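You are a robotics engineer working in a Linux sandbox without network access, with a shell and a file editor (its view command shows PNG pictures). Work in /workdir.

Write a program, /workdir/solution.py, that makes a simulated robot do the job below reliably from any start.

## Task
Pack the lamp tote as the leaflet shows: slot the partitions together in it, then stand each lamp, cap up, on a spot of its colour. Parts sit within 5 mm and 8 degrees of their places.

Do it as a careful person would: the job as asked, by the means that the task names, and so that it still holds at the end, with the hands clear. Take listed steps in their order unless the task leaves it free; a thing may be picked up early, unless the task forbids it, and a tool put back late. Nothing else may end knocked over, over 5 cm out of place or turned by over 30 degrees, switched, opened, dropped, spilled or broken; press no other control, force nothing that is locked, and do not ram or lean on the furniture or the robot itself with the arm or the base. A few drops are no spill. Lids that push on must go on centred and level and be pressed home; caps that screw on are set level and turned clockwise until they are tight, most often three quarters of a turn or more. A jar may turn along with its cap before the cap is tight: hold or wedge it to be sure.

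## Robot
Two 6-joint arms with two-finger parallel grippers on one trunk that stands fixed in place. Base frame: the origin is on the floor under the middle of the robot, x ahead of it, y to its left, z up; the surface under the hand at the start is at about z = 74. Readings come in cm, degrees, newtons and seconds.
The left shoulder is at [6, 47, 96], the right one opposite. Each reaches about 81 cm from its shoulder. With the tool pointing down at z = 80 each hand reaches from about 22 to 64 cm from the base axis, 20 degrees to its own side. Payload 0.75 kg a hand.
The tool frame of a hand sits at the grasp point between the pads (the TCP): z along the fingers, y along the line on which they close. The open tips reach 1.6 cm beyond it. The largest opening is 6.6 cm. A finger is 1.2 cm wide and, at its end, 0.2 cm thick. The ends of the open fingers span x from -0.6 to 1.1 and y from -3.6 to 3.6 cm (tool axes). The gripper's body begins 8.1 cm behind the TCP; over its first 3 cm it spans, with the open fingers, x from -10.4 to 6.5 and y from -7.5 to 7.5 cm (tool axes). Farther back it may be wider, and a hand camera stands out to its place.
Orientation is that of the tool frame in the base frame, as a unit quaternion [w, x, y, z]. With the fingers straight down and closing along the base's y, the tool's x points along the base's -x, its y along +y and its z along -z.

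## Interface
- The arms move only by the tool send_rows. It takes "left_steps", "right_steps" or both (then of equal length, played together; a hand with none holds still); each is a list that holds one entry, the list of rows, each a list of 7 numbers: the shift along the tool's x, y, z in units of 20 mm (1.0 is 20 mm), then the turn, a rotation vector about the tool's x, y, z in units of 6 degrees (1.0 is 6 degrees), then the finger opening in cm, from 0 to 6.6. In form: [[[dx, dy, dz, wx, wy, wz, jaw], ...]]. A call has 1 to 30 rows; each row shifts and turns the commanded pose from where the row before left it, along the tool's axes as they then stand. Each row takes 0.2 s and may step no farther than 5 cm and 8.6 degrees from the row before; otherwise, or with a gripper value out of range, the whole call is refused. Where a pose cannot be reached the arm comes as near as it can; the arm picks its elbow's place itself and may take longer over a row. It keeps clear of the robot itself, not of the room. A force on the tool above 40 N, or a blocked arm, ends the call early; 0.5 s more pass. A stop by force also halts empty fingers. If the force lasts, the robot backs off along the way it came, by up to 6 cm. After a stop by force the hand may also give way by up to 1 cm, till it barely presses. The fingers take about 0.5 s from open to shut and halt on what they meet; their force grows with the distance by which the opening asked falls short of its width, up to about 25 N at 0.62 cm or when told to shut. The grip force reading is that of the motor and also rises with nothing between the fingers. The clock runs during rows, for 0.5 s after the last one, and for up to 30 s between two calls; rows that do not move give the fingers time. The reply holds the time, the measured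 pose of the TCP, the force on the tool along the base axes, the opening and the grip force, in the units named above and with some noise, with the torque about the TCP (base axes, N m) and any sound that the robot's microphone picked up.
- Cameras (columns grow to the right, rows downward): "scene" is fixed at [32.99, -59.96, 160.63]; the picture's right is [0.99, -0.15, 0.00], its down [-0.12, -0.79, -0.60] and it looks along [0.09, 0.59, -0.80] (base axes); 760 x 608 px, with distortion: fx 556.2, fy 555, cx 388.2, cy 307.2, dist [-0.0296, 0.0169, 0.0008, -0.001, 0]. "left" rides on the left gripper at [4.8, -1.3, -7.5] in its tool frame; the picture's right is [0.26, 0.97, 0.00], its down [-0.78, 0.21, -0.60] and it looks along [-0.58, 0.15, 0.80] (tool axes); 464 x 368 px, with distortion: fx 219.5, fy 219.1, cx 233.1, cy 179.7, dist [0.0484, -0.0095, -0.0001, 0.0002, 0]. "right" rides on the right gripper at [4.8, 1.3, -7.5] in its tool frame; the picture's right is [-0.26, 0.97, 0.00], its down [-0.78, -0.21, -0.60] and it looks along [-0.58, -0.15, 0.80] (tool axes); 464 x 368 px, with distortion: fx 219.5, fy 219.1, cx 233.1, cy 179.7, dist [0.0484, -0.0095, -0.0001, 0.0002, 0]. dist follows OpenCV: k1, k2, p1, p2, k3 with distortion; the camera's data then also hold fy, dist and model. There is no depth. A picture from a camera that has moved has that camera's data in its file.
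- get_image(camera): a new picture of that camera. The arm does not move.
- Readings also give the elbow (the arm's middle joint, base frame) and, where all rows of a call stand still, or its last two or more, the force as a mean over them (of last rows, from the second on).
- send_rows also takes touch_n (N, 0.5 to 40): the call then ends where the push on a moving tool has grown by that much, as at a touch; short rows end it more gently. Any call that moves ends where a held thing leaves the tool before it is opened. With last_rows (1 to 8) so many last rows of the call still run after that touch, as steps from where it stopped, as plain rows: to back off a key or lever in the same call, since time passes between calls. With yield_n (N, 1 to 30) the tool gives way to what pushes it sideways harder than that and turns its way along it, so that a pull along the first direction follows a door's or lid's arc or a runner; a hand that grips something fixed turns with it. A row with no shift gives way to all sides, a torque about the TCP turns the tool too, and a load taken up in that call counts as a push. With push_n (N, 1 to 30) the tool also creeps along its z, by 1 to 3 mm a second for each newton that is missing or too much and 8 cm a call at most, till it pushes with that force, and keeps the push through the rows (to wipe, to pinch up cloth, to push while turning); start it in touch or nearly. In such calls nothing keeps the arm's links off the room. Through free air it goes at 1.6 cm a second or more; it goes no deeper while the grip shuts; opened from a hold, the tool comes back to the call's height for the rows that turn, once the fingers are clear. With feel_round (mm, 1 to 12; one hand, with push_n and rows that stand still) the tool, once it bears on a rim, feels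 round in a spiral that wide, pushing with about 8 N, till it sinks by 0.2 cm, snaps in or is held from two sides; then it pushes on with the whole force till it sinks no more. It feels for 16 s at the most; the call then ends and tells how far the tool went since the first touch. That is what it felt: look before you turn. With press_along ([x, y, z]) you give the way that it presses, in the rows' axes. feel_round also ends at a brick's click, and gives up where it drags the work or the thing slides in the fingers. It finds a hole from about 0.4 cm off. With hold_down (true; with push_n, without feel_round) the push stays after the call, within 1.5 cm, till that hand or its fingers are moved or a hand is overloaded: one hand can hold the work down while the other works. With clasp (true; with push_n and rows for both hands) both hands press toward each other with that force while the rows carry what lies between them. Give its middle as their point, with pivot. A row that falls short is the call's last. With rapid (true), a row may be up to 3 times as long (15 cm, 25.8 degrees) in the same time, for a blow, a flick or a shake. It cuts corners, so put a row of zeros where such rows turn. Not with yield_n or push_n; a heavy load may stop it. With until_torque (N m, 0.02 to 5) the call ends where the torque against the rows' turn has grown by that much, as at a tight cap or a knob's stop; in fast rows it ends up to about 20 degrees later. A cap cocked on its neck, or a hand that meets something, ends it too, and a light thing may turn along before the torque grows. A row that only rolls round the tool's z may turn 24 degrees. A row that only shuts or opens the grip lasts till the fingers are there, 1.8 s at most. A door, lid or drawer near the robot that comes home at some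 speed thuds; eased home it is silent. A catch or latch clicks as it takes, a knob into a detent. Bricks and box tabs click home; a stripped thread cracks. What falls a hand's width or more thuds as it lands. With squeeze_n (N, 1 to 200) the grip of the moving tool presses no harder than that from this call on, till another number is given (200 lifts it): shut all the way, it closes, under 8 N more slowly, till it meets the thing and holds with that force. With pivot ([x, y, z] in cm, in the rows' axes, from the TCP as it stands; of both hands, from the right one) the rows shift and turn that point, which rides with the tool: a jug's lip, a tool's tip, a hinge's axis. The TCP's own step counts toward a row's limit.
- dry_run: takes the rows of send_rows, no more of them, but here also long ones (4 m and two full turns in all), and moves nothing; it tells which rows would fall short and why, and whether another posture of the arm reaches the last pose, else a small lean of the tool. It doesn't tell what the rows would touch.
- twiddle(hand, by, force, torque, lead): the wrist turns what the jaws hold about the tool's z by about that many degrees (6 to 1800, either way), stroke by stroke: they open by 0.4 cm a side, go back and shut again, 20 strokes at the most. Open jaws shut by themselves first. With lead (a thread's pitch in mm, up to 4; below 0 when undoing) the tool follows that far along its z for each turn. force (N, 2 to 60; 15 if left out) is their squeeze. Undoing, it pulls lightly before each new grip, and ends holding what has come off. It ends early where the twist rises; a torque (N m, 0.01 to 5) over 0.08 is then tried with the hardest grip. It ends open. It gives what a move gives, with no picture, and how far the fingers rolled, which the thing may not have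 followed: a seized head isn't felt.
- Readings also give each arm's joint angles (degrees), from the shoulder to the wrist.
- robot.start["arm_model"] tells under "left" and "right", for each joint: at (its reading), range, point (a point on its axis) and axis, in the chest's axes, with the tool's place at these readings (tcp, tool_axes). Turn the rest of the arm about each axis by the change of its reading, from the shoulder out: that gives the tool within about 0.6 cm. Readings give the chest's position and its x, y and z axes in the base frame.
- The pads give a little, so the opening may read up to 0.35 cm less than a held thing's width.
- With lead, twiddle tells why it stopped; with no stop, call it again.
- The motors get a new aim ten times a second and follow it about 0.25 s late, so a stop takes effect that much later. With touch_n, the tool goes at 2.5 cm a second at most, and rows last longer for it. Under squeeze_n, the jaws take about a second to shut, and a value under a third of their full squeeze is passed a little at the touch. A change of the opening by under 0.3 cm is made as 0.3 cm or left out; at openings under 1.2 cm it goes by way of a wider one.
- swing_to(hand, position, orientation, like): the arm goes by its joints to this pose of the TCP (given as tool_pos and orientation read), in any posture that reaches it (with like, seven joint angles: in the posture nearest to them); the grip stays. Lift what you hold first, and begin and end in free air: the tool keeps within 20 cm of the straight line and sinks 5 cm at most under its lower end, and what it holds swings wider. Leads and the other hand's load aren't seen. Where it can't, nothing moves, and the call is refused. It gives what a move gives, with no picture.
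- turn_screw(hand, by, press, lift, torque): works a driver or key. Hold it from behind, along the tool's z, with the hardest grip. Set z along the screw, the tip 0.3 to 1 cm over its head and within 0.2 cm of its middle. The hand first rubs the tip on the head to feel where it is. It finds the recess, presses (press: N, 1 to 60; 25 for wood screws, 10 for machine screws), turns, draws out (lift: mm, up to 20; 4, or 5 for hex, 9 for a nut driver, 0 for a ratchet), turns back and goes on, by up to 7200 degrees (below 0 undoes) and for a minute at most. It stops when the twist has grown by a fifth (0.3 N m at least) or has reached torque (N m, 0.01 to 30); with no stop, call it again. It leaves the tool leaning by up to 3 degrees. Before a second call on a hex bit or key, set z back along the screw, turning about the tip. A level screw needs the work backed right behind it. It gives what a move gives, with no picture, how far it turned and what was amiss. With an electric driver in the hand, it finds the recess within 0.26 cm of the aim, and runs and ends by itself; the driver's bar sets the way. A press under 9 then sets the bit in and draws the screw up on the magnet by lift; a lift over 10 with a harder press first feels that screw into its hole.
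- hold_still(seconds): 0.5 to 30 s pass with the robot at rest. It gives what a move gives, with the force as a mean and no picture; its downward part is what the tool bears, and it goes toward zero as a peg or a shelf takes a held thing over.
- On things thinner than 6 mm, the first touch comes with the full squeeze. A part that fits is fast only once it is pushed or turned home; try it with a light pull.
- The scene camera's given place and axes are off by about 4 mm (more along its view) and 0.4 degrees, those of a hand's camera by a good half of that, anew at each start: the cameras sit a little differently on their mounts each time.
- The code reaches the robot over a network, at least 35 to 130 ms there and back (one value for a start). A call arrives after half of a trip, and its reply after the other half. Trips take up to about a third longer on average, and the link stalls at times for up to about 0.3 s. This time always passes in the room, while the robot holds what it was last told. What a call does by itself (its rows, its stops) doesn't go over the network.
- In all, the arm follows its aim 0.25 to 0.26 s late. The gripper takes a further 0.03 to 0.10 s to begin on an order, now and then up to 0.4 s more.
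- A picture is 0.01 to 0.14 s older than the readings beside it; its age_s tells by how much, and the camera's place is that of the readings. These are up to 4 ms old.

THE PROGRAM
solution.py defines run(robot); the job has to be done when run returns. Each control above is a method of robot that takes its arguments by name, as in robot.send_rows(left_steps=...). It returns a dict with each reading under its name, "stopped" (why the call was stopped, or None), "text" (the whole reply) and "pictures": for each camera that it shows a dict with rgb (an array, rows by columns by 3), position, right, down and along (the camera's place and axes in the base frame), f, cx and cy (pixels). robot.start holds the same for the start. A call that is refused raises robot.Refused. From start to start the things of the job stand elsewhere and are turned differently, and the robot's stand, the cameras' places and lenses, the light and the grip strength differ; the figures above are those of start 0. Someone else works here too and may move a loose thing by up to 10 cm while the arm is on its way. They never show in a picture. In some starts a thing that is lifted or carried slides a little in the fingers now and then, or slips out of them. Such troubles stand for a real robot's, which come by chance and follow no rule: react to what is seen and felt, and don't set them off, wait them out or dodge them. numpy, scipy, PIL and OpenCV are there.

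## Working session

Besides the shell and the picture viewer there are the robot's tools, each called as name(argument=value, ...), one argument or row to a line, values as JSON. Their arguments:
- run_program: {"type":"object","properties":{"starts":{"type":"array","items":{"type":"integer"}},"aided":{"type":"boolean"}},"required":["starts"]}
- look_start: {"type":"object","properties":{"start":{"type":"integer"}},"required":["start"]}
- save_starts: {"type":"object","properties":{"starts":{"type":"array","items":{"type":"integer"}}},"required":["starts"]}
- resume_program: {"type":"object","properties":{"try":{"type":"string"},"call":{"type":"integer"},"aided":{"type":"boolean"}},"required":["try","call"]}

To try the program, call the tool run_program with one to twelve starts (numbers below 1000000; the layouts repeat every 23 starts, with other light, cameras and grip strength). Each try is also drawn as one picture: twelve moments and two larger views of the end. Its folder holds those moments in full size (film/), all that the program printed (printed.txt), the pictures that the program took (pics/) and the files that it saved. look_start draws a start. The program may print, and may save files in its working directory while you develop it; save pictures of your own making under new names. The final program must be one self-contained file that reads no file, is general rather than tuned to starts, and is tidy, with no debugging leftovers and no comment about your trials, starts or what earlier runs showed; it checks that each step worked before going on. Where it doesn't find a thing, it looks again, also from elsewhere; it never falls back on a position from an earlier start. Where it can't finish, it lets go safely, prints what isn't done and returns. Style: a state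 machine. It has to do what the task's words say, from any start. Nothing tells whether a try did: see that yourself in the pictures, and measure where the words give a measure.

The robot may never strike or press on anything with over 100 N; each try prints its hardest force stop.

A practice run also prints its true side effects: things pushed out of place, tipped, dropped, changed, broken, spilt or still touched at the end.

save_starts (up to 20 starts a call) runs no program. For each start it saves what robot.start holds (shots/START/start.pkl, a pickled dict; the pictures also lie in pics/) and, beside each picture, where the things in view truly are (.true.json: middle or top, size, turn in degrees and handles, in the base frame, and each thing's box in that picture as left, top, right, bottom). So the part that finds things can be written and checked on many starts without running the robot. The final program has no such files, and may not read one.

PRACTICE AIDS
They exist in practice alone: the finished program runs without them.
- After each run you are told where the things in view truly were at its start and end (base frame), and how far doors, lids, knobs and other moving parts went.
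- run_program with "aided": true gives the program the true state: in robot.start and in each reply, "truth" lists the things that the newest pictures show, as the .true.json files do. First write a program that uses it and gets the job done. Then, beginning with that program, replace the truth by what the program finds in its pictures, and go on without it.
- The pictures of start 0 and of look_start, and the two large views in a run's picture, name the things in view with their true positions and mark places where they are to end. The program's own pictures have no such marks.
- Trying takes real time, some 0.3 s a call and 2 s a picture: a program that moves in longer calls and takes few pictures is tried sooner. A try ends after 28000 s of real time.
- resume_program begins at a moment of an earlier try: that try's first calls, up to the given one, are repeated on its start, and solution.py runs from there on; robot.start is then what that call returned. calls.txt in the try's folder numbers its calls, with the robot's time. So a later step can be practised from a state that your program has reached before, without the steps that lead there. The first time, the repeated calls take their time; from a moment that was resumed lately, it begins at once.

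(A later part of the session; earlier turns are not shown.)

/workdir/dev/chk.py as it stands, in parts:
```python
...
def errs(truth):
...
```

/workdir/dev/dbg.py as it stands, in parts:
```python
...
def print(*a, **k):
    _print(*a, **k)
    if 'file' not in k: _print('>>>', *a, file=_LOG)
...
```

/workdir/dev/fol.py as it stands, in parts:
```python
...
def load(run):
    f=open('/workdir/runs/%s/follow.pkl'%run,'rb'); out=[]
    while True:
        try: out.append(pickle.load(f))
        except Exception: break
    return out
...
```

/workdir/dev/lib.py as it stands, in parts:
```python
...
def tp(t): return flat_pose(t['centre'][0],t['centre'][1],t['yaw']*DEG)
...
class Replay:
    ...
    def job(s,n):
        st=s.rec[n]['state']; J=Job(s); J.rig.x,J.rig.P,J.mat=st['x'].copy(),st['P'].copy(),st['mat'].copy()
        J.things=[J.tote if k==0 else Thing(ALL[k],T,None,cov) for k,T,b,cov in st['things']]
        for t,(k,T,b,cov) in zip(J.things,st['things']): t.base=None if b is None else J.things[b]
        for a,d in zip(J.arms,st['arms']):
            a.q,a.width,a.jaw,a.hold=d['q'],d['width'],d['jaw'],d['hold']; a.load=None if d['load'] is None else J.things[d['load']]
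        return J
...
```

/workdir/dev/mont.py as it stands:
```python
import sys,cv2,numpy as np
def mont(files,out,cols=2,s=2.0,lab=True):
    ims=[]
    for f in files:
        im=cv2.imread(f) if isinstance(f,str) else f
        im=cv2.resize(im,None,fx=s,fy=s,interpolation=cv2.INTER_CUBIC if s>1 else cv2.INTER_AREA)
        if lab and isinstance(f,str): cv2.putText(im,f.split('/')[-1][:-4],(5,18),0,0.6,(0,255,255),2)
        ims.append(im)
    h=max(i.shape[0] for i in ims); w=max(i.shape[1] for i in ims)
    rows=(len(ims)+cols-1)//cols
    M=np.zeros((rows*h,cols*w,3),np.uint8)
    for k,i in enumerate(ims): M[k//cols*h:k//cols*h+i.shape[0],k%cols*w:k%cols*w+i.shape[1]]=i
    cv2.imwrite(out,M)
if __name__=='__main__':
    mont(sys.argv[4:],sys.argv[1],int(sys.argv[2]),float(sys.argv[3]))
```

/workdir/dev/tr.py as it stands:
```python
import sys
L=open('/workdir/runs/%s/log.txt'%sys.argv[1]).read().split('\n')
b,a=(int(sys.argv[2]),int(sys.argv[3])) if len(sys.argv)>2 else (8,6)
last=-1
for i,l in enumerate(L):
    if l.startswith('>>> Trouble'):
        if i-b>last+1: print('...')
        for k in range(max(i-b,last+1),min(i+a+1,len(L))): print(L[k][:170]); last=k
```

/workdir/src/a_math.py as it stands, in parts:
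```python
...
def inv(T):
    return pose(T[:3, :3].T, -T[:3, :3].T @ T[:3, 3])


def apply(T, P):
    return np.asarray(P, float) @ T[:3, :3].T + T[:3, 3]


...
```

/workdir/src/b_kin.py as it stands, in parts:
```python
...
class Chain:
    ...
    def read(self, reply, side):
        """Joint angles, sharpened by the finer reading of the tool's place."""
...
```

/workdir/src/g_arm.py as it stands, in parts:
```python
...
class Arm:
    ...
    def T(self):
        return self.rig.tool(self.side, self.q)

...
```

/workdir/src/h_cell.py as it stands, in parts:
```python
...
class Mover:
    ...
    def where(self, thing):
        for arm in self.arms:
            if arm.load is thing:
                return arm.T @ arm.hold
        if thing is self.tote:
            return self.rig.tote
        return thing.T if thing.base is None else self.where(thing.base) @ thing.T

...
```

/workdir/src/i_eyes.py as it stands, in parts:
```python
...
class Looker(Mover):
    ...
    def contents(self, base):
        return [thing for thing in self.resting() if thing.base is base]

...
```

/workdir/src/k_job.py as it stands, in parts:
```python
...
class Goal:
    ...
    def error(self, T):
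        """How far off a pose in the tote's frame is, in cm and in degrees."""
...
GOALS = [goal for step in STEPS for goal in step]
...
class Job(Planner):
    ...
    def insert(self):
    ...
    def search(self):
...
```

```bash
cd /workdir && python dev/chk.py 021_start{41,45,48,49,50,51,53,56} | cut -c1-330; for s in 48 49 53; do echo "== $s"; python dev/tr.py 021_start$s 16 3 | cut -c1-230; done
```

```text
021_start41 15 max 0.19 2 lo(-0.1,0.0 0d) sh(0.0,-0.0 -1d t2) sh(-0.1,0.0 0d) sh(-0.0,0.0 1d) sh(-0.0,-0.1 -1d) re(-0.0,0.1) re(0.2,0.0) ye(-0.0,0.1) ye(0.1,0.0) gr(0.1,0.0) gr(0.0,0.2) bl(0.0,0.0) bl(0.0,0.1) wh(-0.1,-0.0) wh(0.0,0.1)
021_start45 15 max 0.25 1 lo(0.0,0.1 0d) sh(-0.0,0.1 -1d) sh(0.0,-0.0 0d) sh(-0.1,0.0 0d) sh(0.0,-0.0 -1d) re(0.0,0.2) re(0.0,0.1) ye(-0.1,0.2) ye(0.0,0.1) gr(0.0,0.1) gr(0.0,0.2) bl(-0.1,0.2) bl(-0.1,0.1) wh(-0.0,-0.0) wh(-0.0,-0.0)
021_start48 15 max 0.31 1 lo(-0.0,0.1 0d) sh(-0.0,0.1 0d) sh(-0.0,0.1 0d) sh(-0.0,0.0 0d) sh(0.0,0.0 0d) re(0.0,0.1) re(0.1,0.2) ye(-0.0,0.2) ye(0.0,0.1) gr(-0.1,0.1) gr(-0.1,0.3) bl(-0.1,0.3) bl(-0.1,0.3) wh(0.0,0.2) wh(0.0,0.3)
021_start49 15 max 0.28 1 lo(0.0,-0.1 0d) sh(0.0,-0.1 1d) sh(0.0,0.0 0d) sh(-0.0,-0.0 0d) sh(0.0,-0.1 1d) re(-0.2,0.0) re(-0.1,0.1) ye(-0.1,-0.1) ye(0.3,0.1) gr(0.1,0.0) gr(-0.1,0.2) bl(0.1,-0.1) bl(-0.1,0.1) wh(-0.1,0.0) wh(-0.2,0.1)
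021_start50 15 max 0.40 2 lo(-0.1,0.1 0d) sh(-0.1,0.1 -1d t2) sh(-0.0,0.1 0d) sh(-0.0,0.1 0d) sh(-0.0,0.0 0d) re(-0.3,0.3) re(0.1,0.1) ye(0.0,0.1) ye(-0.0,0.1) gr(-0.1,-0.0) gr(-0.1,0.2) bl(0.0,0.1) bl(0.1,-0.1) wh(-0.2,0.1) wh(-0.1,0.2)
021_start51 15 max 0.40 1 lo(-0.1,-0.0 0d) sh(-0.1,0.0 0d) sh(-0.1,-0.1 0d) sh(-0.0,0.0 0d) sh(-0.0,-0.1 -1d) re(-0.4,0.1) re(0.1,0.2) ye(0.0,0.1) ye(0.0,0.1) gr(0.0,0.1) gr(-0.2,0.0) bl(-0.2,0.0) bl(-0.1,0.0) wh(-0.2,-0.3) wh(-0.1,0.2)
021_start53 15 max 0.33 2 lo(0.0,0.1 0d) sh(0.1,0.0 0d t2) sh(-0.1,0.1 -1d) sh(-0.0,0.1 1d) sh(0.0,-0.0 -1d) re(-0.2,0.1) re(0.1,0.2) ye(-0.0,0.0) ye(-0.0,-0.0) gr(-0.0,0.1) gr(-0.0,0.2) bl(0.1,0.0) bl(-0.2,0.1) wh(0.1,0.0) wh(-0.1,0.3)
021_start56 15 max 0.22 1 lo(-0.1,0.1 0d) sh(-0.1,0.0 -1d) sh(0.0,0.1 0d) sh(0.0,0.1 0d) sh(0.1,0.1 0d) re(0.0,0.2) re(-0.1,0.1) ye(-0.1,0.1) ye(0.0,0.2) gr(0.1,0.2) gr(-0.2,0.1) bl(0.2,-0.0) bl(0.1,0.1) wh(-0.1,0.0) wh(0.1,0.2)
== 48
...
   v[23] load False 12/32 slid [ 0.  0.  0. -0.  0.  0.] w 0.21 est-true [ 0.48  1.04 -0.07] dyaw 0.8 tilt 0.3/0
CARRY t=179 call=67 cpu=9
INSERT t=179 call=67 cpu=9 right x -11.5 z 3.3 tilt 20 flip 0 lean 0 cost 0.74
   v24 left tote True 236/261 [-0.07  0.06  0.13 -0.01  0.01  0.02] jumps 0 est-true [0.33 0.8  0.  ] dyaw 0.4 tilt 0.0/0
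   v25 right tote True 201/213 [-0.01 -0.01  0.01 -0.03 -0.02 -0.02] jumps 0 est-true [0.32 0.8  0.  ] dyaw 0.4 tilt 0.0/0
   v[24, 25] load True 102/108 slid [-0.31 -0.26  0.6  -0.02  0.07  0.  ] w 0.21 est-true [0.37 0.79 0.02] dyaw 0.8 tilt 1.0/0
   settle 0.43 -> 0.11 in 1
   lower True off [ 0.22  0.09 -0.05  0.01 -0.04 -0.09] F [-9.3, -7.6, 1.5]
   v26 left tote True 177/179 [-0.05  0.01  0.12  0.01  0.01  0.01] jumps 0 est-true [0.33 0.81 0.  ] dyaw 0.5 tilt 0.0/0
   v27 right tote True 161/175 [-0.04 -0.02 -0.11 -0.   -0.02 -0.01] jumps 0 est-true [0.32 0.81 0.  ] dyaw 0.4 tilt 0.0/0
   v[26, 27] load True 123/153 slid [-0.1  -0.01 -0.39  0.01  0.    0.09] w 0.21 est-true [ 0.35  0.81 -0.02] dyaw 0.7 tilt 2.1/2
   lower True off [-0.06 -0.16 -0.08 -0.01 -0.1   0.07] F [-2.7, -3.0, -6.0]
   lower True off [ 0.14  0.03 -0.08  0.14 -0.04 -0.  ] F [0.9, 1.0, 4.0]
   v28 left tote True 179/179 [-0.04  0.04  0.22  0.09  0.29  0.01] jumps 0 est-true [0.3  0.75 0.  ] dyaw 0.6 tilt 0.0/0
   v29 right tote True 148/158 [-0.07 -0.01 -0.14  0.03  0.04 -0.  ] jumps 0 est-true [0.31 0.77 0.  ] dyaw 0.6 tilt 0.0/0
   v[28, 29] load True 140/156 slid [ 0.05 -1.5  -0.18  0.05  0.02 -0.01] w 0.21 est-true [ 0.3   0.75 -0.  ] dyaw 0.5 tilt 1.5/1
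>>> Trouble in insert: the long partition does not go in
RECOVER t=203 call=80 cpu=9
CARRY t=211 call=84 cpu=9
INSERT t=211 call=84 cpu=9 right x -11.5 z 3.4 tilt 18 flip 0 lean 0 cost 0.24
== 49
...
   v61 right tote None 23/24
   v61 confirms ['wide h', 'red la', 'green '] missing []
   settle 0.27 -> 0.17 in 1
   settle 0.17 -> 0.17 in 0
   grip right (0, 200) width 0.2 force 33.2
   v[62] load True 27/30 slid [-0.55  1.6   0.66 -0.31  0.12  1.69] w 0.2 est-true [ 0.5   0.07 -1.6 ] dyaw -0.7 tilt 2.2/1
CARRY t=374 call=166 cpu=16
INSERT t=374 call=166 cpu=16 right x -3.1 z 5.0 tilt 11 flip 0 lean 0 cost 0.11
   v63 left tote True 294/313 [ 0.02 -0.   -0.01 -0.02  0.01  0.01] jumps 0 est-true [-0.03 -0.09  0.  ] dyaw -0.5 tilt 0.0/0
   v64 right tote True 248/282 [-0.01  0.04  0.09 -0.03  0.02 -0.  ] jumps 0 est-true [-0.03 -0.08  0.  ] dyaw -0.5 tilt 0.0/0
   v[63, 64] load False 45/123 slid [ 0.  0.  0. -0.  0. -0.] w 0.2 est-true [ 0.6  -0.12 -1.59] dyaw -0.4 tilt 0.2/2
   settle 0.33 -> 0.10 in 1
   lower True off [-0.15  0.1   0.01 -0.   -0.08 -0.1 ] F [0.2, 1.1, 3.4]
   v65 left tote True 146/166 [ 0.02 -0.01 -0.05 -0.01 -0.    0.  ] jumps 0 est-true [-0.03 -0.08  0.  ] dyaw -0.5 tilt 0.0/0
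   v66 right tote True 161/177 [ 0.02  0.01  0.07  0.03  0.02 -0.  ] jumps 0 est-true [-0.02 -0.07  0.  ] dyaw -0.5 tilt 0.0/0
   v[65, 66] load True 94/116 slid [ 0.78 -1.5  -0.17  0.49 -0.02 -1.66] w 0.2 est-true [-0.08 -0.04 -0.  ] dyaw -0.4 tilt 1.8/2
>>> Trouble in insert: the short partition does not go in
RECOVER t=403 call=178 cpu=17
CARRY t=410 call=182 cpu=17
INSERT t=410 call=182 cpu=17 right x -2.3 z 3.4 tilt 10 flip 0 lean 0 cost 0.11
...
   v144 left tote True 108/113 [-0.01  0.02  0.06 -0.   -0.01 -0.  ] jumps 0 est-true [-0.07 -0.07  0.  ] dyaw -0.4 tilt 0.0/0
   v[143, 144] load True 96/109 slid [-0.37  0.86  0.12 -0.04  0.03  0.11] w 2.44 est-true [-0.03  0.04 -0.1 ] dyaw 0.0 tilt 1.3/0
   settle 0.39 -> 0.11 in 1
   lower True off [ 0.01  0.46  0.07 -0.22  0.05 -0.72] F [3.9, -5.9, 1.2]
   lower True off [-0.12  0.1   0.04  0.   -0.03  0.03] F [-5.9, 8.7, 3.4]
   v145 right tote True 104/106 [ 0.   -0.01  0.04 -0.    0.02 -0.  ] jumps 0 est-true [-0.07 -0.05  0.  ] dyaw -0.3 tilt 0.0/0
   v146 left tote True 73/74 [ 0.01 -0.02 -0.05  0.04 -0.   -0.01] jumps 0 est-true [-0.06 -0.05  0.  ] dyaw -0.4 tilt 0.0/0
   v[145, 146] load True 39/53 slid [-0.02  0.78  0.01  0.03 -0.   -0.03] w 2.44 est-true [-0.08  0.06 -0.07] dyaw 0.0 tilt 0.8/1
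   grip left (3.8000000000000003,) width 3.82 force 0.1
   v147 right tote True 104/109 [ 0.01 -0.01  0.07 -0.03  0.01 -0.  ] jumps 0 est-true [-0.08 -0.04  0.  ] dyaw -0.3 tilt 0.0/0
   v148 left tote True 108/112 [ 0.02 -0.   -0.    0.01 -0.06 -0.01] jumps 0 est-true [-0.08 -0.07  0.  ] dyaw -0.3 tilt 0.0/0
   packed ye 0.18/0.1 gr 0.09/0.1 sh 0.11/0.7 sh 0.08/0.2 sh 0.06/0.7 sh 0.19/0.4 re 0.13/0.2 gr 0.33/0.0 ye 0.07/0.2 bl 0.07/0.1 re 0.06/0.1 lo 0.13/0.9
CHOOSE t=849 call=395 cpu=31
FETCH t=849 call=395 cpu=31 blue lamp [ 33.57 -13.48  74.  ] right x 0.0 z 6.2 tilt 10 flip 0 lean 0 cost 0.00 goal [5.7  2.85]
   v149 right tote True 173/186 [-0.03 -0.03 -0.09  0.02  0.02 -0.  ] jumps 0 est-true [-0.07 -0.06  0.  ] dyaw -0.4 tilt 0.0/0
   v149 confirms [] missing ['blue lamp']
>>> Trouble in fetch: the blue lamp is not seen in its place
RECOVER t=863 call=399 cpu=32
SEARCH t=869 call=403 cpu=32
   v150 right tote True 175/178 [ 0.01 -0.03  0.04  0.04 -0.02 -0.  ] jumps 0 est-true [-0.05 -0.06  0.  ] dyaw -0.4 tilt 0.0/0
== 53
...
   v95 left tote None 44/49
   v95 confirms ['red la', 'white '] missing []
   settle 0.12 -> 0.12 in 0
   settle 0.18 -> 0.18 in 0
   grip left (0, 24) width 2.49 force 18.8
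   v[96] load True 52/54 slid [-0.09 -0.07 -0.    0.04  0.   -0.02] w 2.49 est-true [ 0.21 -0.47 -0.03] dyaw 0.0 tilt 0.3/0
CARRY t=560 call=254 cpu=23
INSERT t=560 call=254 cpu=23 left x 0.0 z 6.0 tilt 0 flip 0 lean 0 cost 0.39
   v97 right tote True 135/182 [-0.   -0.04  0.07  0.05 -0.08 -0.  ] jumps 0 est-true [ 0.02 -0.52  0.  ] dyaw -0.6 tilt 0.0/0
   v98 left tote True 56/59 [-0.02  0.   -0.19 -0.02  0.03  0.  ] jumps 0 est-true [ 0.01 -0.51  0.  ] dyaw -0.7 tilt 0.0/0
   v[97, 98] load True 75/106 slid [ 0.16 -1.5   0.    0.02 -0.   -0.12] w 2.49 est-true [ 0.1  -0.47  0.13] dyaw 0.0 tilt 1.5/0
   settle 0.20 -> 0.10 in 1
   lower True off [ 0.    0.25  0.03  0.02  0.02 -0.23] F [-4.6, 4.4, 0.8]
   lower True off [-0.03 -0.15 -0.    0.18  0.06  0.16] F [8.9, -8.2, 12.0]
   v99 right tote False 96/160
   v100 left tote None 48/59
>>> Trouble in insert: the tote is not seen in its place
RECOVER t=587 call=265 cpu=24
SEARCH t=595 call=269 cpu=24
   v101 right tote True 325/338 [ 0.02 -0.01 -0.11  0.03 -0.02  0.  ] jumps 0 est-true [ 0.03 -0.52  0.  ] dyaw -0.7 tilt 0.0/0
```

```bash
cd /workdir && awk '/FETCH.*red lamp/{f=1} f{print} /FETCH.*yellow/{exit}' runs/021_start51/log.txt | grep -v "confirms" | cut -c1-200; grep packed runs/021_start51/log.txt | tail -4; grep -n "class Lamp" -A75 src/d_shapes.py
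```

```text
FETCH t=421 call=199 cpu=17 red lamp [58.49 26.09 74.  ] left x 0.0 z 6.2 tilt 10 flip 0 lean 0 cost 0.00 goal [-11.4    2.85]
   v79 left tote None 0/0
   v80 left tote None 0/0
   settle 0.28 -> 0.07 in 1
   settle 0.15 -> 0.15 in 0
   grip left (0, 24) width 2.49 force 21.8
   v[81] load True 61/61 slid [-0.08  0.05  0.01 -0.02  0.02  0.08] w 2.49 est-true [-0.29  0.08 -0.04] dyaw 0.0 tilt 0.2/0
CARRY t=440 call=208 cpu=18
INSERT t=440 call=208 cpu=18 left x -0.1 z 6.3 tilt 10 flip 0 lean 0 cost 0.03
   v82 right tote True 157/169 [ 0.01 -0.01 -0.12  0.02  0.01  0.  ] jumps 0 est-true [-0.3   0.14  0.  ] dyaw -0.2 tilt 0.0/0
   v83 left tote True 74/84 [-0.01  0.    0.1  -0.   -0.02  0.02] jumps 0 est-true [-0.3   0.13  0.  ] dyaw -0.1 tilt 0.0/0
   v[82, 83] load True 106/118 slid [ 0.3  -0.34 -0.05 -0.   -0.    0.  ] w 2.49 est-true [-0.32  0.16  0.04] dyaw 0.0 tilt 0.7/0
   settle 0.07 -> 0.07 in 0
   lower True off [ 0.03  0.52  0.04 -0.17  0.04 -0.23] F [-6.4, 10.3, 0.9]
   lower True off [ 0.14 -0.26  0.19  0.17  0.03  0.05] F [6.8, -7.4, 6.8]
   v84 right tote True 139/152 [-0.03 -0.   -0.18  0.01  0.01 -0.02] jumps 0 est-true [-0.29  0.15  0.  ] dyaw -0.3 tilt 0.0/0
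   v85 left tote None 15/19
   v[84, 85] load True 42/59 slid [-0.24 -0.58  0.04  0.07  0.01 -0.14] w 2.49 est-true [-0.4   0.14  0.13] dyaw 0.0 tilt 1.0/0
   grip left (3.8000000000000003,) width 3.78 force 0.1
   v86 right tote True 144/156 [-0.01  0.01 -0.03 -0.01 -0.01 -0.01] jumps 0 est-true [-0.3   0.14  0.  ] dyaw -0.3 tilt 0.0/0
   v87 left tote True 63/66 [ 0.01  0.    0.3   0.02 -0.05  0.02] jumps 0 est-true [-0.29  0.11  0.  ] dyaw -0.1 tilt 0.0/0
   packed re 0.17/0.1 sh 0.19/0.1 sh 0.07/0.7 sh 0.05/0.3 sh 0.11/0.8 lo 0.13/0.9
CHOOSE t=464 call=222 cpu=19
FETCH t=464 call=222 cpu=19 red lamp [ 58.68 -35.44  73.99] right x 0.0 z 6.2 tilt 0 flip 0 lean 0 cost 0.00 goal [-11.4   -2.85]
   v88 right tote None 0/0
   v89 right tote None 0/0
   settle 0.19 -> 0.19 in 0
   settle 0.20 -> 0.20 in 0
   grip right (0, 24) width 2.46 force 21.9
   v[90] load True 52/52 slid [-0.56  0.11 -0.   -0.01  0.02  0.09] w 2.46 est-true [-0.3   0.09 -0.01] dyaw 0.0 tilt 0.7/1
CARRY t=484 call=231 cpu=20
INSERT t=484 call=231 cpu=20 right x -0.1 z 6.3 tilt 1 flip 0 lean 0 cost 0.18
   v91 left tote True 229/284 [ 0.   -0.01  0.02 -0.05  0.06 -0.02] jumps 0 est-true [-0.29  0.12  0.  ] dyaw -0.2 tilt 0.0/0
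   v92 right tote True 119/126 [ 0.03  0.01 -0.02  0.03  0.   -0.01] jumps 0 est-true [-0.28  0.12  0.  ] dyaw -0.2 tilt 0.0/0
   v[91, 92] load True 92/108 slid [ 0.14  0.23  0.    0.01 -0.01 -0.01] w 2.46 est-true [-0.34  0.05  0.08] dyaw 0.0 tilt 0.4/0
   settle 0.16 -> 0.12 in 1
   lower True off [-0.04 -0.13 -0.21  0.14  0.02  0.05] F [-2.1, -3.3, 1.3]
   lower True off [ 0.03 -0.16 -0.15  0.2   0.06  0.29] F [2.8, 4.0, 4.2]
   v93 left tote True 197/260 [ 0.01 -0.03 -0.04 -0.03  0.06 -0.01] jumps 0 est-true [-0.3   0.06  0.  ] dyaw -0.2 tilt 0.0/0
   v94 right tote True 68/74 [ 0.01 -0.   -0.13 -0.01 -0.05  0.  ] jumps 0 est-true [-0.3   0.02  0.  ] dyaw -0.3 tilt 0.0/0
   v[93, 94] load True 44/66 slid [ 0.32 -0.22  0.    0.01 -0.01 -0.02] w 2.46 est-true [-0.31  0.06  0.03] dyaw 0.0 tilt 0.5/0
   grip right (3.8000000000000003,) width 3.75 force 0.1
   v95 left tote True 235/290 [ 0.01 -0.03  0.07  0.02  0.06 -0.  ] jumps 0 est-true [-0.29  0.07  0.  ] dyaw -0.2 tilt 0.0/0
   v96 right tote True 109/116 [ 0.01  0.02 -0.03 -0.   -0.05 -0.  ] jumps 0 est-true [-0.29  0.03  0.  ] dyaw -0.2 tilt 0.0/0
   packed re 0.17/0.1 sh 0.15/0.1 sh 0.12/0.4 sh 0.05/0.3 sh 0.12/0.8 re 0.26/0.1 lo 0.13/1.0
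CHOOSE t=517 call=246 cpu=21
FETCH t=517 call=246 cpu=21 yellow lamp [35.89 33.62 74.  ] left x 0.0 z 6.2 tilt 20 flip 0 lean 0 cost 0.27 goal [-5.7   2.85]
   packed re 0.19/0.1 ye 0.10/0.1 ye 0.24/0.1 bl 0.25/0.0 wh 0.23/0.1 wh 0.14/0.1 sh 0.12/0.8 sh 0.15/1.1 sh 0.07/0.7 sh 0.19/0.4 re 0.33/0.3 gr 0.14/0.1 bl 0.14/0.0 gr 0.15/0.1 lo 0.18/1.0
   packed re 0.15/0.1 ye 0.06/0.1 ye 0.23/0.1 bl 0.25/0.0 wh 0.23/0.1 wh 0.14/0.1 sh 0.12/0.8 sh 0.16/1.2 sh 0.07/0.7 sh 0.12/0.4 re 0.26/0.2 gr 0.18/0.1 bl 0.09/0.0 gr 0.18/0.2 lo 0.11/1.0
   packed re 0.15/0.1 ye 0.09/0.1 ye 0.11/0.2 bl 0.21/0.1 wh 0.30/0.1 wh 0.24/0.1 sh 0.12/0.8 sh 0.16/1.2 sh 0.08/0.7 sh 0.14/0.2 re 0.26/0.2 gr 0.20/0.1 bl 0.11/0.0 gr 0.13/0.2 lo 0.15/1.0
>>> The tote is packed.
196:class Lamp(Shape):
197-    """Origin in the middle of its face, z toward the cap."""
198-
199-    round, hides_itself = True, False
200-    GLASS = np.array([[0, 2.0], [0.15, 2.21], [0.5, 2.44], [1.0, 2.49], [1.6, 2.44], [2.5, 2.19], [3.7, 1.8],
201-                      [5.0, 1.34]])
202-    CAP, NECK, SHOULDER, HEIGHT, SEAL = 1.32, 5.04, 7.25, 7.7, 1.11
203-    JAW, SQUEEZE, HELD = 4.2, 24, (1.9, 3.0)
204-    TURNS = [pose(turn_z(a * DEG)) for a in range(0, 360, 15)]
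205-    # On its side it rests on the glass and on the cap, with its axis this many degrees from upright.
206-    LYING = 101
207-
208-    def __init__(self, colour):
209-        self.colour, self.name = colour, COLOURS[colour] + ' lamp'
210-        self.z = np.r_[np.linspace(0, 1.6, 160, endpoint=False), np.linspace(1.6, 5.0, 160)]
211-        profile = PchipInterpolator(*self.GLASS.T)
212-        self.r, self.slope = profile(self.z), profile(self.z, 1)
213-
214-    def boxes(self, T):
215-        return [box(T, (-r, -r, a), (r, r, b)) for a, b, r in
216-                ((0, 2.3, 2.5), (2.3, 3.6, 2.2), (3.6, self.NECK, 1.8), (self.NECK, self.HEIGHT, self.CAP))]
217-
218-    def balls(self):
219-        ring = [np.r_[1.45 * heading(a)[:2], 1.05, 1.05] for a in np.arange(10) * np.pi / 5]
220-        return np.array(ring + [[0, 0, 3.2, 2.0], [0, 0, 6.3, 1.4]])
221-
222-    @functools.cached_property
223-    def grips(self):
224-        """Ways to take it by the cap, with what each costs, cheapest first; the steep ones suit a fallen lamp."""
225-        ways = [(tilt, 0) for tilt in range(0, 61, 10)] + [(tilt, 0.4) for tilt in range(60, 136, 15)]
226-        return sorted(((grip_at((0, 0, 6.25), tilt, flipped) @ pose(None, -back * UP),
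227-                        (min(tilt, 60) / 35) ** 2 + (tilt > 40) + max(tilt - 60, 0) / 15 + back + 0.5 * flipped)
228-                       for (tilt, back), flipped in itertools.product(ways, (0, 1))), key=lambda grip: grip[1])
229-
230-    def jaw(self, T):
231-        return self.JAW if T[2, 2] > 0.5 else self.JAW - 0.7
232-
233-    def lowest(self, T):
234-        return T[2, 3] + (self.z * T[2, 2] - self.r * np.hypot(T[0, 2], T[1, 2])).min()
235-
236-    def fallen(self, tilt):
237-        """Its pose when it leans toward x by so many degrees, with the glass on the ground at the origin."""
238-        R = turn_y(tilt * DEG)
239-        return pose(R, [-1.6 * R[0, 2], 0, -self.lowest(pose(R))])
240-
241-    def entry(self, _):
242-        return [(pose(None, h * UP), check) for h, check in ((5.5, False), (3.2, False), (-0.05, True))]
243-
244-    def marks(self):
245-        return [(COLOURS[self.colour], np.array([[1.7, 0, 1], [-1.7, 0, 1], [0, 1.7, 1], [0, -1.7, 1], [0, 0, 2.5]])),
246-                ('plain', np.array([[0, 0, 6.0], [0, 0, 7.2]])), ('mat', grid((-2.8, 2.8), (-2.8, 2.8), [0]))]
247-
248-    def side_marks(self):
249-        return [(COLOURS[self.colour], np.array([[0, 1.6, 1], [0, -1.6, 1], [0, 0, 0.7], [0, 0, 2.4], [0, 0, 3.8]])),
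250-                ('plain', np.array([[0, 0, 5.8], [0, 0, 6.4], [0, 0, 7.0]])), ('mat', grid([0], (-2.6, 2.6), [6.2]))]
251-
252-    def outline(self, eye):
253-        edges = Outline()
254-        far = max(np.hypot(eye[0], eye[1]), 1e-3)
255-        toward = np.array([eye[0], eye[1], 0]) / far if far > 1e-3 else heading(0)
256-        aside = np.cross(UP, toward)
257-
258-        def around(cosine, side):
259-            return np.outer(cosine, toward) + np.outer(side * np.sqrt(1 - cosine ** 2), aside)
260-
261-        paint = PAINT[self.colour]
262-        grazing = (self.r + self.slope * (eye[2] - self.z)) / far
263-        rising = 1 if eye[2] < 0 else -1
264-        fine = np.interp(np.linspace(-1, 1, 60), grazing[::rising], self.z[::rising])
265-        z = np.unique(np.r_[fine, self.z[abs(grazing) < 1]])
266-        cosine = np.clip(np.interp(z, self.z, grazing), -1, 1)
267-        for side in (-1, 1):
268-            radial = around(cosine, side)
269-            P = radial * np.interp(z, self.z, self.r)[:, None] + np.outer(z, UP)
270-            way = np.r_[0, np.cumsum(np.linalg.norm(np.diff(P, axis=0), axis=1))]
271-            k = np.unique(np.searchsorted(way, np.arange(0.15, way[-1], 0.3)))
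```

```bash
cd /workdir && sed -n 60,195p src/d_shapes.py; cat > tmp/st1.py <<'E'
import sys,glob; sys.path.insert(0,'/workdir/dev')
from chk import *
E=[]
for d in sorted(glob.glob('runs/019_*')+glob.glob('runs/021_*')+glob.glob('runs/017_*')):
    r=Replay(d.split('/')[1]); e={}
    for x in r.rec: e.update(errs(x['truth'] or []))
    if len(e)==15: E.append([e[k][1][:2] for k in range(15)])
E=np.array(E); print(E.shape)
for k,g in enumerate(GOALS): print(g.shape.name,g.T[:2,3],'mean',E[:,k].mean(0),'sd',E[:,k].std(0),'min',E[:,k].min(0),'max',E[:,k].max(0), 'maxnorm %.2f'%np.linalg.norm(E[:,k],axis=1).max())
E
python tmp/st1.py
```

```text
            elif facing < 0.02:
                edges.line(a + top, b + top, -out, NOT_MAT)
            if facing < -0.1:
                edges.line(a + top - out * self.WALL, b + top - out * self.WALL, out, BRIGHT, 0.6)
        for corner in grid((-1, 1), (-1, 1)):
            beyond = eye[:2] * corner - self.HALF
            if beyond.max() > 0.5 and beyond.min() < 0:
                foot = np.r_[corner * self.HALF, 0]
                edges.line(foot + 0.8 * UP, foot + top - 0.4 * UP, np.r_[-corner, 0], NOT_MAT, 0.6)
        ring = np.array([heading(a) for a in np.arange(20) * np.pi / 10])
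        for colour, row in itertools.product(range(5), (-1, 1)):
            edges.points(self.spot(colour, row) + self.SPOT * ring, np.cross(UP, ring), -ring,
                         BRIGHT if COLOURS[colour] == 'white' else PAINT[colour], 0.3)
        return edges


class Plate(Shape):
    """A partition.  Origin in the middle of its lower edge, x along it."""

    hides_itself = False
    HALF_THICK, HEIGHT = 0.15, 5.0
    JAW, SQUEEZE, HELD = 2.2, 200, (0.1, 0.6)
    TURNS = [np.eye(4), pose(turn_z(np.pi))]
    # To draw its holder nearer, the fingers may lean it and so gain reach; leaning, it cannot be lifted out.
    LEANS = [turn @ pose(None, 3.5 * UP) @ pose(turn_x(a * DEG)) @ pose(None, -3.5 * UP)
             for turn in TURNS for a in range(-16, 17, 4)]

    def __init__(self, name, length, slots, slots_up):
        self.name, self.half, self.slots = name, length / 2, slots if slots_up else []
        rim = [(-self.half, 0), (self.half, 0), (self.half, 4.2), (self.half - 0.35, 5)]
        for s in sorted(slots, reverse=True):
            rim += [(s + 0.58, 5), (s + 0.22, 4.2), (s + 0.22, 2.5), (s - 0.22, 2.5), (s - 0.22, 4.2), (s - 0.58, 5)]
        rim += [(0.35 - self.half, 5), (-self.half, 4.2)]
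        self.rim = np.array([[x, 0, z] for x, z in rim] if slots_up else [[x, 0, 5 - z] for x, z in rim[::-1]], float)

    def boxes(self, T):
        return [box(T, (-self.half, -self.HALF_THICK, 0), (self.half, self.HALF_THICK, self.HEIGHT))]

    def balls(self):
        along = np.linspace(0.4 - self.half, self.half - 0.4, int(self.half * 1.5))
        return grid(along, [0], [0.4, 2.5, 4.6], [0.4])

    def grips(self):
        """Ways to take it by its faces, from the upper edge, with what each costs, cheapest first."""
        along = [x for x in np.arange(-12.6, 12.7, 0.6 if self.half < 10 else 1.2)
                 if abs(x) < self.half - 0.6 and all(abs(x - s) > 1.1 for s in self.slots)]
        return sorted(((grip_at((x, 0, self.HEIGHT - depth), tilt, flipped),
                        (tilt / 35) ** 2 + (x / 12) ** 2 + 1.5 - depth + 0.3 * flipped)
                       for x, depth, tilt, flipped in itertools.product(along, (1.5, 1.0), range(0, 61, 10), (0, 1))),
                      key=lambda grip: grip[1])

    def entry(self, grip):
        """Poses, from its place, through which it goes in, and after which of them to look.

        The long one has little play lengthwise: its far end goes in first and feels for the wall.
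        """
        if not self.slots:
            return [(pose(None, h * UP), check) for h, check in ((5.5, False), (4.0, True), (2.0, False), (-0.05, True))]
        far = -np.sign(grip[0, 3] + 1e-6)
        return [(pose(turn_y(far * dip / (2 * self.half)), [far * shift, 0, h]), check) for shift, h, dip, check in
                ((-0.15, 5.5, 0, False), (-0.15, 4.95, 1.0, True), (0.22, 4.95, 1.0, False), (0.2, 4.1, 0, True),
                 (0.05, 2.2, 0, False), (0, -0.05, 0, True))]

    def marks(self):
        return [('card', grid(np.linspace(0.7 - self.half, self.half - 0.7, 7), [0], [1.7, 4.0]))]

    def outline(self, eye):
        edges = Outline()
        across = np.array([0.0, 1, 0])
        for a, b in zip(self.rim, np.roll(self.rim, -1, 0)):
            out = unit(np.cross(across, b - a))
            in_slot = abs(a[0]) < self.half - 1 and min(a[2], b[2]) > 0.5 and max(a[2], b[2]) < 4.5
            if in_slot and abs(eye[0] - a[0]) > 0.5 * abs(eye[1]):
                continue
            for side in (-1, 1):
                if (eye[1] * side > self.HALF_THICK) != (out @ (eye - a) > 0):
                    face = across * side * self.HALF_THICK
                    edges.line(a + face, b + face, -out - across * side, BROWN, 0.8 if in_slot else 0.4, 0.35)
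        return edges


class Holder(Shape):
    """The wooden foot in which partitions stand at first, with those that are still in it."""

    BASE, TOP = 0.8, 2.2

    def __init__(self, name, half, seats, plate):
        self.name, self.half, self.plate = name, np.array(half), plate
        self.seats = [pose(None, [0, y, self.BASE]) for y in seats]

    def boxes(self, T):
        rails = [box(T @ seat, (1 - self.half[0], y - 0.3, 0), (self.half[0] - 1, y + 0.3, self.TOP - self.BASE))
                 for seat in self.seats for y in (-0.52, 0.52)]
        return rails + [box(T, np.r_[-self.half, 0], np.r_[self.half, self.BASE])]

    def balls(self):
        return grid(*(np.linspace(0.4 - half, half - 0.4, int(half * 1.5)) for half in self.half), [0.5], [0.5])

    def marks(self):
        inner, outer = self.half - 0.7, self.half + 1.2
        corners = grid((-1, 1), (-1, 1))
        return [('card', np.c_[grid((-1, 0, 1), (-1, 0, 1)) * inner, np.full(9, self.BASE)]),
                ('mat', np.c_[corners * outer, np.zeros(4)])]

    def outline(self, eye):
        edges = Outline()
        for axis, sign in itertools.product((0, 1), (-1, 1)):
            out, along = np.eye(3)[axis] * sign, np.eye(3)[1 - axis] * (self.half[1 - axis] - 0.3)
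            facing = eye @ out > self.half[axis]
            middle = out * self.half[axis] + UP * (0 if facing else self.BASE)
            edges.line(middle - along, middle + along, UP if facing else -out, BROWN, 0.9 if facing else 0.4)
        return edges


class Group(Shape):
    """Several bodies, each with its pose in a common frame, seen as one."""

    def __init__(self, members):
        self.members = members

    def boxes(self, T):
        return [b for shape, local in self.members for b in shape.boxes(T @ local)]

    def marks(self):
        return [(kind, apply(local, M)) for shape, local in self.members for kind, M in shape.marks()]

    def outline(self, eye):
        edges = Outline()
        for shape, local in self.members:
            S = shape.outline(apply(inv(local), eye)).table()
            edges.rows.append(np.hstack([apply(local, S[:, :3]), S[:, 3:6] @ local[:3, :3].T,
                                         S[:, 6:9] @ local[:3, :3].T, S[:, 9:]]))
        return edges


(23, 15, 2)
long partition [0. 0.] mean [-0.029  0.043] sd [0.069 0.065] min [-0.102 -0.105] max [0.107 0.107] maxnorm 0.14
short partition [-8.55  0.  ] mean [0.002 0.033] sd [0.045 0.053] min [-0.071 -0.093] max [0.05  0.105] maxnorm 0.11
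short partition [-2.85  0.  ] mean [-0.006  0.03 ] sd [0.058 0.052] min [-0.077 -0.055] max [0.15  0.103] maxnorm 0.17
short partition [2.85 0.  ] mean [-0.014  0.03 ] sd [0.047 0.044] min [-0.05  -0.054] max [0.093 0.104] maxnorm 0.12
short partition [8.55 0.  ] mean [-0.009  0.005] sd [0.054 0.064] min [-0.122 -0.106] max [0.071 0.112] maxnorm 0.17
red lamp [-11.4   -2.85] mean [-0.071  0.096] sd [0.148 0.114] min [-0.374 -0.159] max [0.2   0.257] maxnorm 0.41
red lamp [-11.4    2.85] mean [0.06  0.075] sd [0.07  0.111] min [-0.068 -0.152] max [0.2   0.249] maxnorm 0.29
yellow lamp [-5.7  -2.85] mean [0.004 0.104] sd [0.083 0.098] min [-0.126 -0.152] max [0.232 0.244] maxnorm 0.27
yellow lamp [-5.7   2.85] mean [0.042 0.073] sd [0.092 0.086] min [-0.095 -0.05 ] max [0.262 0.272] maxnorm 0.32
green lamp [ 0.   -2.85] mean [-0.012  0.086] sd [0.13  0.091] min [-0.257 -0.141] max [0.254 0.254] maxnorm 0.29
green lamp [0.   2.85] mean [-0.031  0.119] sd [0.132 0.113] min [-0.252 -0.143] max [0.258 0.288] maxnorm 0.31
blue lamp [ 5.7  -2.85] mean [-0.021  0.083] sd [0.127 0.095] min [-0.34  -0.073] max [0.171 0.27 ] maxnorm 0.35
blue lamp [5.7  2.85] mean [-0.044  0.082] sd [0.09  0.102] min [-0.188 -0.224] max [0.117 0.277] maxnorm 0.29
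white lamp [11.4  -2.85] mean [-0.03   0.067] sd [0.127 0.133] min [-0.227 -0.269] max [0.2  0.35] maxnorm 0.40
white lamp [11.4   2.85] mean [-0.057  0.119] sd [0.095 0.12 ] min [-0.21 -0.06] max [0.149 0.316] maxnorm 0.32
```

```bash
cd /workdir && sed -n 1,60p dev/lib.py; cat src/e_rig.py
```

```text
import pickle,glob,sys,json,time
sys.path.insert(0,'/workdir/dev')
from mont import mont
for _f in sorted(glob.glob('/workdir/src/*.py')): exec(compile(open(_f).read(),_f,'exec'))
np.set_printoptions(precision=3,suppress=True,linewidth=200)
def draw(view,items,s=2,boxes=(),blocked=True,gamma=0.75,im=None):
    if im is not None: blocked=False
    else: im=cv2.resize((255*np.clip(view.rgb[:,:,::-1]/255,0,1)**gamma).astype(np.uint8),None,fx=s,fy=s,interpolation=cv2.INTER_CUBIC)
    if blocked:
        cs,_=cv2.findContours(cv2.resize(view.blocked,None,fx=s,fy=s,interpolation=cv2.INTER_NEAREST),cv2.RETR_LIST,cv2.CHAIN_APPROX_NONE)
        cv2.drawContours(im,cs,-1,(255,200,0),1)
    for shape,T in items:
        p=Probe(view,shape,T,boxes,3)
        if not p.n: continue
        o,c=p.matches(1.1)
        for uv,a,b in zip(p.uv,o,c):
            cv2.circle(im,tuple(np.rint(((uv+.5)*s-.5)*16).astype(int).tolist()),int(8*s),(255,0,255) if (b>.2 and abs(a)<1) else (0,255,255),-1,cv2.LINE_AA,4)
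    return im
def loadV(d):
    out=[]
    for x in d:
        v=View.__new__(View); v.__dict__=dict(x); v.rgb=v.rgb.astype(np.float32); out.append(v)
    return out
def tp(t): return flat_pose(t['centre'][0],t['centre'][1],t['yaw']*DEG)
def rect(v,o,ex,ey,xr,yr,s=40,step=1):
    X,Y=np.meshgrid(np.arange(xr[0],xr[1],1/s),np.arange(yr[1],yr[0],-1/s))
    uv=v.project(np.array(o)+X[...,None]*ex+Y[...,None]*ey).astype(np.float32)
    im=cv2.remap((255*np.clip(v.rgb[:,:,::-1]/255,0,1)**.75).astype(np.uint8),uv,None,cv2.INTER_CUBIC)
    for x in np.arange(np.ceil(xr[0]),xr[1],step):
        for y in np.arange(np.ceil(yr[0]),yr[1],step):
            cv2.circle(im,(int(round((x-xr[0])*s)),int(round((yr[1]-y)*s))),2 if x==0 or y==0 else 1,(255,0,255) if x%5==0 or y%5==0 else (0,255,255),-1)
    return im
ALL = [TOTE, LEAFLET, LONG, SHORT] + HOLDERS + LAMPS
class Replay:
    class Refused(Exception): pass
    def __init__(s,run):
        d=glob.glob('/workdir/runs/%03d_*'%run if isinstance(run,int) else '/workdir/runs/'+run)[0]; s.dir=d
        s.start=pickle.load(open(d+'/start.pkl','rb')); s.rec=[]; f=open(d+'/views.pkl','rb')
        while True:
            try: s.rec.append(pickle.load(f))
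            except Exception: break
    def view(s,n):
        r=s.rec[n]; v=View.__new__(View); v.__dict__=dict(r['view']); v._kinds=None
        v.rgb=cv2.GaussianBlur(cv2.imdecode(r['png'],1).astype(np.float32),(0,0),.7)*v.gain.astype(np.float32); v.blocked=cv2.imdecode(r['blocked'],0); v.truth=r['truth']; return v
    def job(s,n):
        st=s.rec[n]['state']; J=Job(s); J.rig.x,J.rig.P,J.mat=st['x'].copy(),st['P'].copy(),st['mat'].copy()
        J.things=[J.tote if k==0 else Thing(ALL[k],T,None,cov) for k,T,b,cov in st['things']]
        for t,(k,T,b,cov) in zip(J.things,st['things']): t.base=None if b is None else J.things[b]
        for a,d in zip(J.arms,st['arms']):
            a.q,a.width,a.jaw,a.hold=d['q'],d['width'],d['jaw'],d['hold']; a.load=None if d['load'] is None else J.things[d['load']]
        return J
    def show(s,n,sc=2,after=False):
        J=s.job(min(n+after,len(s.rec)-1)); v=s.view(n); im=draw(v,[],sc)
        for t in J.things:
            im=draw(v,[(t.shape,J.where(t))],sc,J.screens([t]),im=im)
        cv2.putText(im,'v%d %s'%(n,v.side),(5,20),0,.7,(255,255,255),2); return im
# ---------------------------------------------------------------- calibration

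SIDES = ('left', 'right')


class Rig:
    """Kalman estimate of the tote's place and of each arm's errors.

    Those of an arm are six joint offsets, a twist of its camera and a twist of its mount.
    """

    MISFIT = spread(0.15, 0.04)

    def __init__(self, start):
        self.chains = {side: Chain(start, side) for side in SIDES}
        self.seats = {side: inv(chain.fk(chain.read(start, side))) @ View(start['pictures'][side]).T
                      for side, chain in self.chains.items()}
        self.x = np.zeros(3 + 2 * 18)
        self.forget()

    def forget(self):
        arm = np.r_[np.array([1.0, 0.5, 0.5, 2.5, 2.5, 2.5]) * DEG, [0.2 * DEG] * 3, [0.2] * 3,
                    [0.15 * DEG] * 3, [0.2] * 3]
        self.P = np.diag(np.r_[1, 1, 1, arm, arm] ** 2)
        self.x[3:] = 0

    def errors(self, side):
        return self.x[3:].reshape(2, 3, 6)[SIDES.index(side)]

    def mount(self, side):
        twist, shoulder = self.errors(side)[2], self.chains[side].shoulder
        R = rot(twist[:3])
        return pose(R, shoulder - R @ shoulder + twist[3:])

    def tool(self, side, q):
        return self.mount(side) @ self.chains[side].fk(q + self.errors(side)[0])

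    def motors(self, side, T):
        q = self.chains[side].ik(inv(self.mount(side)) @ T)
        return None if q is None else q - self.errors(side)[0]

    def seat(self, side):
        return twisted(self.seats[side], self.errors(side)[1])

    def camera(self, side, q):
        return self.tool(side, q) @ self.seat(side)

    def motors_of(self, side, camera, near):
        """The motor angles, close to near, at which the camera's place reads as given."""
        chain, T, q = self.chains[side], camera @ inv(self.seats[side]), near
        weight = 1 / np.r_[[0.02 * DEG] * 3, [0.01] * 3]
        for _ in range(2):
            A = np.vstack([chain.jacobian(q) * weight[:, None], np.eye(6) / (0.5 * DEG)])
            b = np.r_[twist_between(chain.fk(q), T) * weight, (near - q) / (0.5 * DEG)]
            q = q + np.linalg.lstsq(A, b, rcond=None)[0]
        return q

    @property
    def tote(self):
        return flat_pose(*self.x[:3])

    def put_tote(self, T, shift=3.0, turn=10.0):
        self.x[:3] = flat_of(T)
        self.P[:3], self.P[:, :3] = 0, 0
        self.loosen_tote(shift, turn)

    def loosen_tote(self, shift, turn):
        self.P[:3, :3] += np.diag(np.array([shift, shift, turn * DEG]) ** 2)

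    def slopes(self, function):
        """How the pose that function gives twists with each estimated number."""
        here, H = function(), np.zeros((6, len(self.x)))
        for k in range(len(self.x)):
            self.x[k] += 1e-5
            H[:, k] = twist_between(here, function()) / 1e-5
            self.x[k] -= 1e-5
        return H

    def doubt(self, function):
        H = self.slopes(function)
        return H @ self.P @ H.T + self.MISFIT

    def tote_in(self, view):
        """Where the tote is expected, in the frame in which the view was placed."""
        return view.T @ inv(self.camera(view.side, view.q)) @ self.tote

    def learn(self, function, fit):
        """Take in a fit of the pose that function predicts."""
        soften = np.linalg.inv(np.eye(6) + fit.info @ self.MISFIT)
        info, pull = soften @ fit.info, soften @ fit.pull
        before, prior = self.x.copy(), np.linalg.inv(self.P)
        for _ in range(3):
            H = self.slopes(function)
            total = prior + H.T @ info @ H
            self.x += np.linalg.solve(total, H.T @ (pull - info @ twist_between(fit.T, function()))
                                      - prior @ (self.x - before))
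        P = np.linalg.inv(total)
        self.P = (P + P.T) / 2
```

```bash
cd /workdir && cat > tmp/st2.py <<'E'
import sys,glob,re; sys.path.insert(0,'/workdir/dev')
from lib import *
rows=[]
def true_err(truth,g):
    tote=[t for t in truth if 'tote' in t['name']]
    if not tote: return None
    T=tp(tote[0]); w=g.shape.name.split()[0]; c=apply(T@g.T,[0,0,g.shape.HEIGHT/2])
    ts=[t for t in truth if t['name'].startswith(w) and np.linalg.norm(c-t['centre'])<2]
    return T[:3,:3].T@(ts[0]['centre']-c) if ts else None
for d in sorted(glob.glob('runs/019_*')+glob.glob('runs/021_*')):
    r=Replay(d.split('/')[1]); L=open(d+'/log.txt').read().split('\n')
    for i,l in enumerate(L):
        if l.startswith('   grip') and '(3.8' in l and 'load' in L[i-1]:
            vs=eval(re.search(r'v(\[.*?\])',L[i-1]).group(1)); n=vs[-1]
            J=r.job(vs[0]); arm=J.carrier
            if arm is None: continue
            P=inv(J.rig.tote)@J.where(arm.load)
            g=min((g for g in GOALS if g.shape is arm.load.shape),key=lambda g:g.error(P)[0])
            kin=apply(P,[0,0,3.85])-apply(g.T,[0,0,3.85])
            a=next((e for k in vs[::-1] for e in [true_err(r.rec[k]['truth'],g)] if e is not None),None)
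            b=next((e for k in (n+2,n+1) for e in [true_err(r.rec[k]['truth'],g)] if e is not None),None)
            J2=r.job(n+1); t=min(J2.contents(J2.tote),key=lambda t:g.error(t.T)[0]); vis=t.T[:3,3]-g.T[:3,3]
            J3=r.job(min(n+3,len(r.rec)-1)); t=min(J3.contents(J3.tote),key=lambda t:g.error(t.T)[0]); re3=apply(t.T,[0,0,3.85])-apply(g.T,[0,0,3.85])
            if a is not None and b is not None: rows.append(np.r_[arm.side=='left',g.T[:2,3],kin,a,b,vis[:2],re3[:2]])
R=np.array(rows); np.save('tmp/st2.npy',R); print(R.shape)
for name,s in (('right',R[:,0]==0),('left',R[:,0]==1)):
    X=R[s]; print(name,len(X))
    for n,c in (('kin',slice(3,6)),('true held',slice(6,9)),('true after',slice(9,12)),('vis at release',slice(12,14)),('recheck',slice(14,16))): print('  ',n,X[:,c].mean(0),X[:,c].std(0))
    for n,D in (('held-kin',X[:,6:9]-X[:,3:6]),('after-held',X[:,9:12]-X[:,6:9]),('vis-after',X[:,12:14]-X[:,9:11]),('recheck-after',X[:,14:16]-X[:,9:11])): print('  ',n,D.mean(0),D.std(0))
E
python tmp/st2.py
```

```text
(163, 16)
right 80
   kin [-0.026  0.039  0.042] [0.062 0.073 0.073]
   true held [-0.053  0.071  0.06 ] [0.098 0.103 0.062]
   true after [-0.062  0.093 -0.05 ] [0.109 0.112 0.   ]
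   vis at release [-0.038  0.08 ] [0.107 0.112]
   recheck [-0.039  0.086] [0.101 0.104]
   held-kin [-0.026  0.031  0.018] [0.074 0.082 0.057]
   after-held [-0.009  0.022 -0.11 ] [0.054 0.054 0.062]
   vis-after [ 0.024 -0.012] [0.096 0.092]
   recheck-after [ 0.023 -0.007] [0.062 0.071]
left 83
   kin [0.03  0.033 0.038] [0.065 0.063 0.06 ]
   true held [0.038 0.076 0.055] [0.089 0.086 0.046]
   true after [ 0.052  0.098 -0.05 ] [0.102 0.092 0.   ]
   vis at release [0.032 0.058] [0.099 0.091]
   recheck [0.048 0.067] [0.092 0.083]
   held-kin [0.008 0.043 0.017] [0.063 0.075 0.053]
   after-held [ 0.014  0.022 -0.105] [0.047 0.046 0.046]
   vis-after [-0.019 -0.039] [0.091 0.098]
   recheck-after [-0.003 -0.03 ] [0.057 0.07 ]
```

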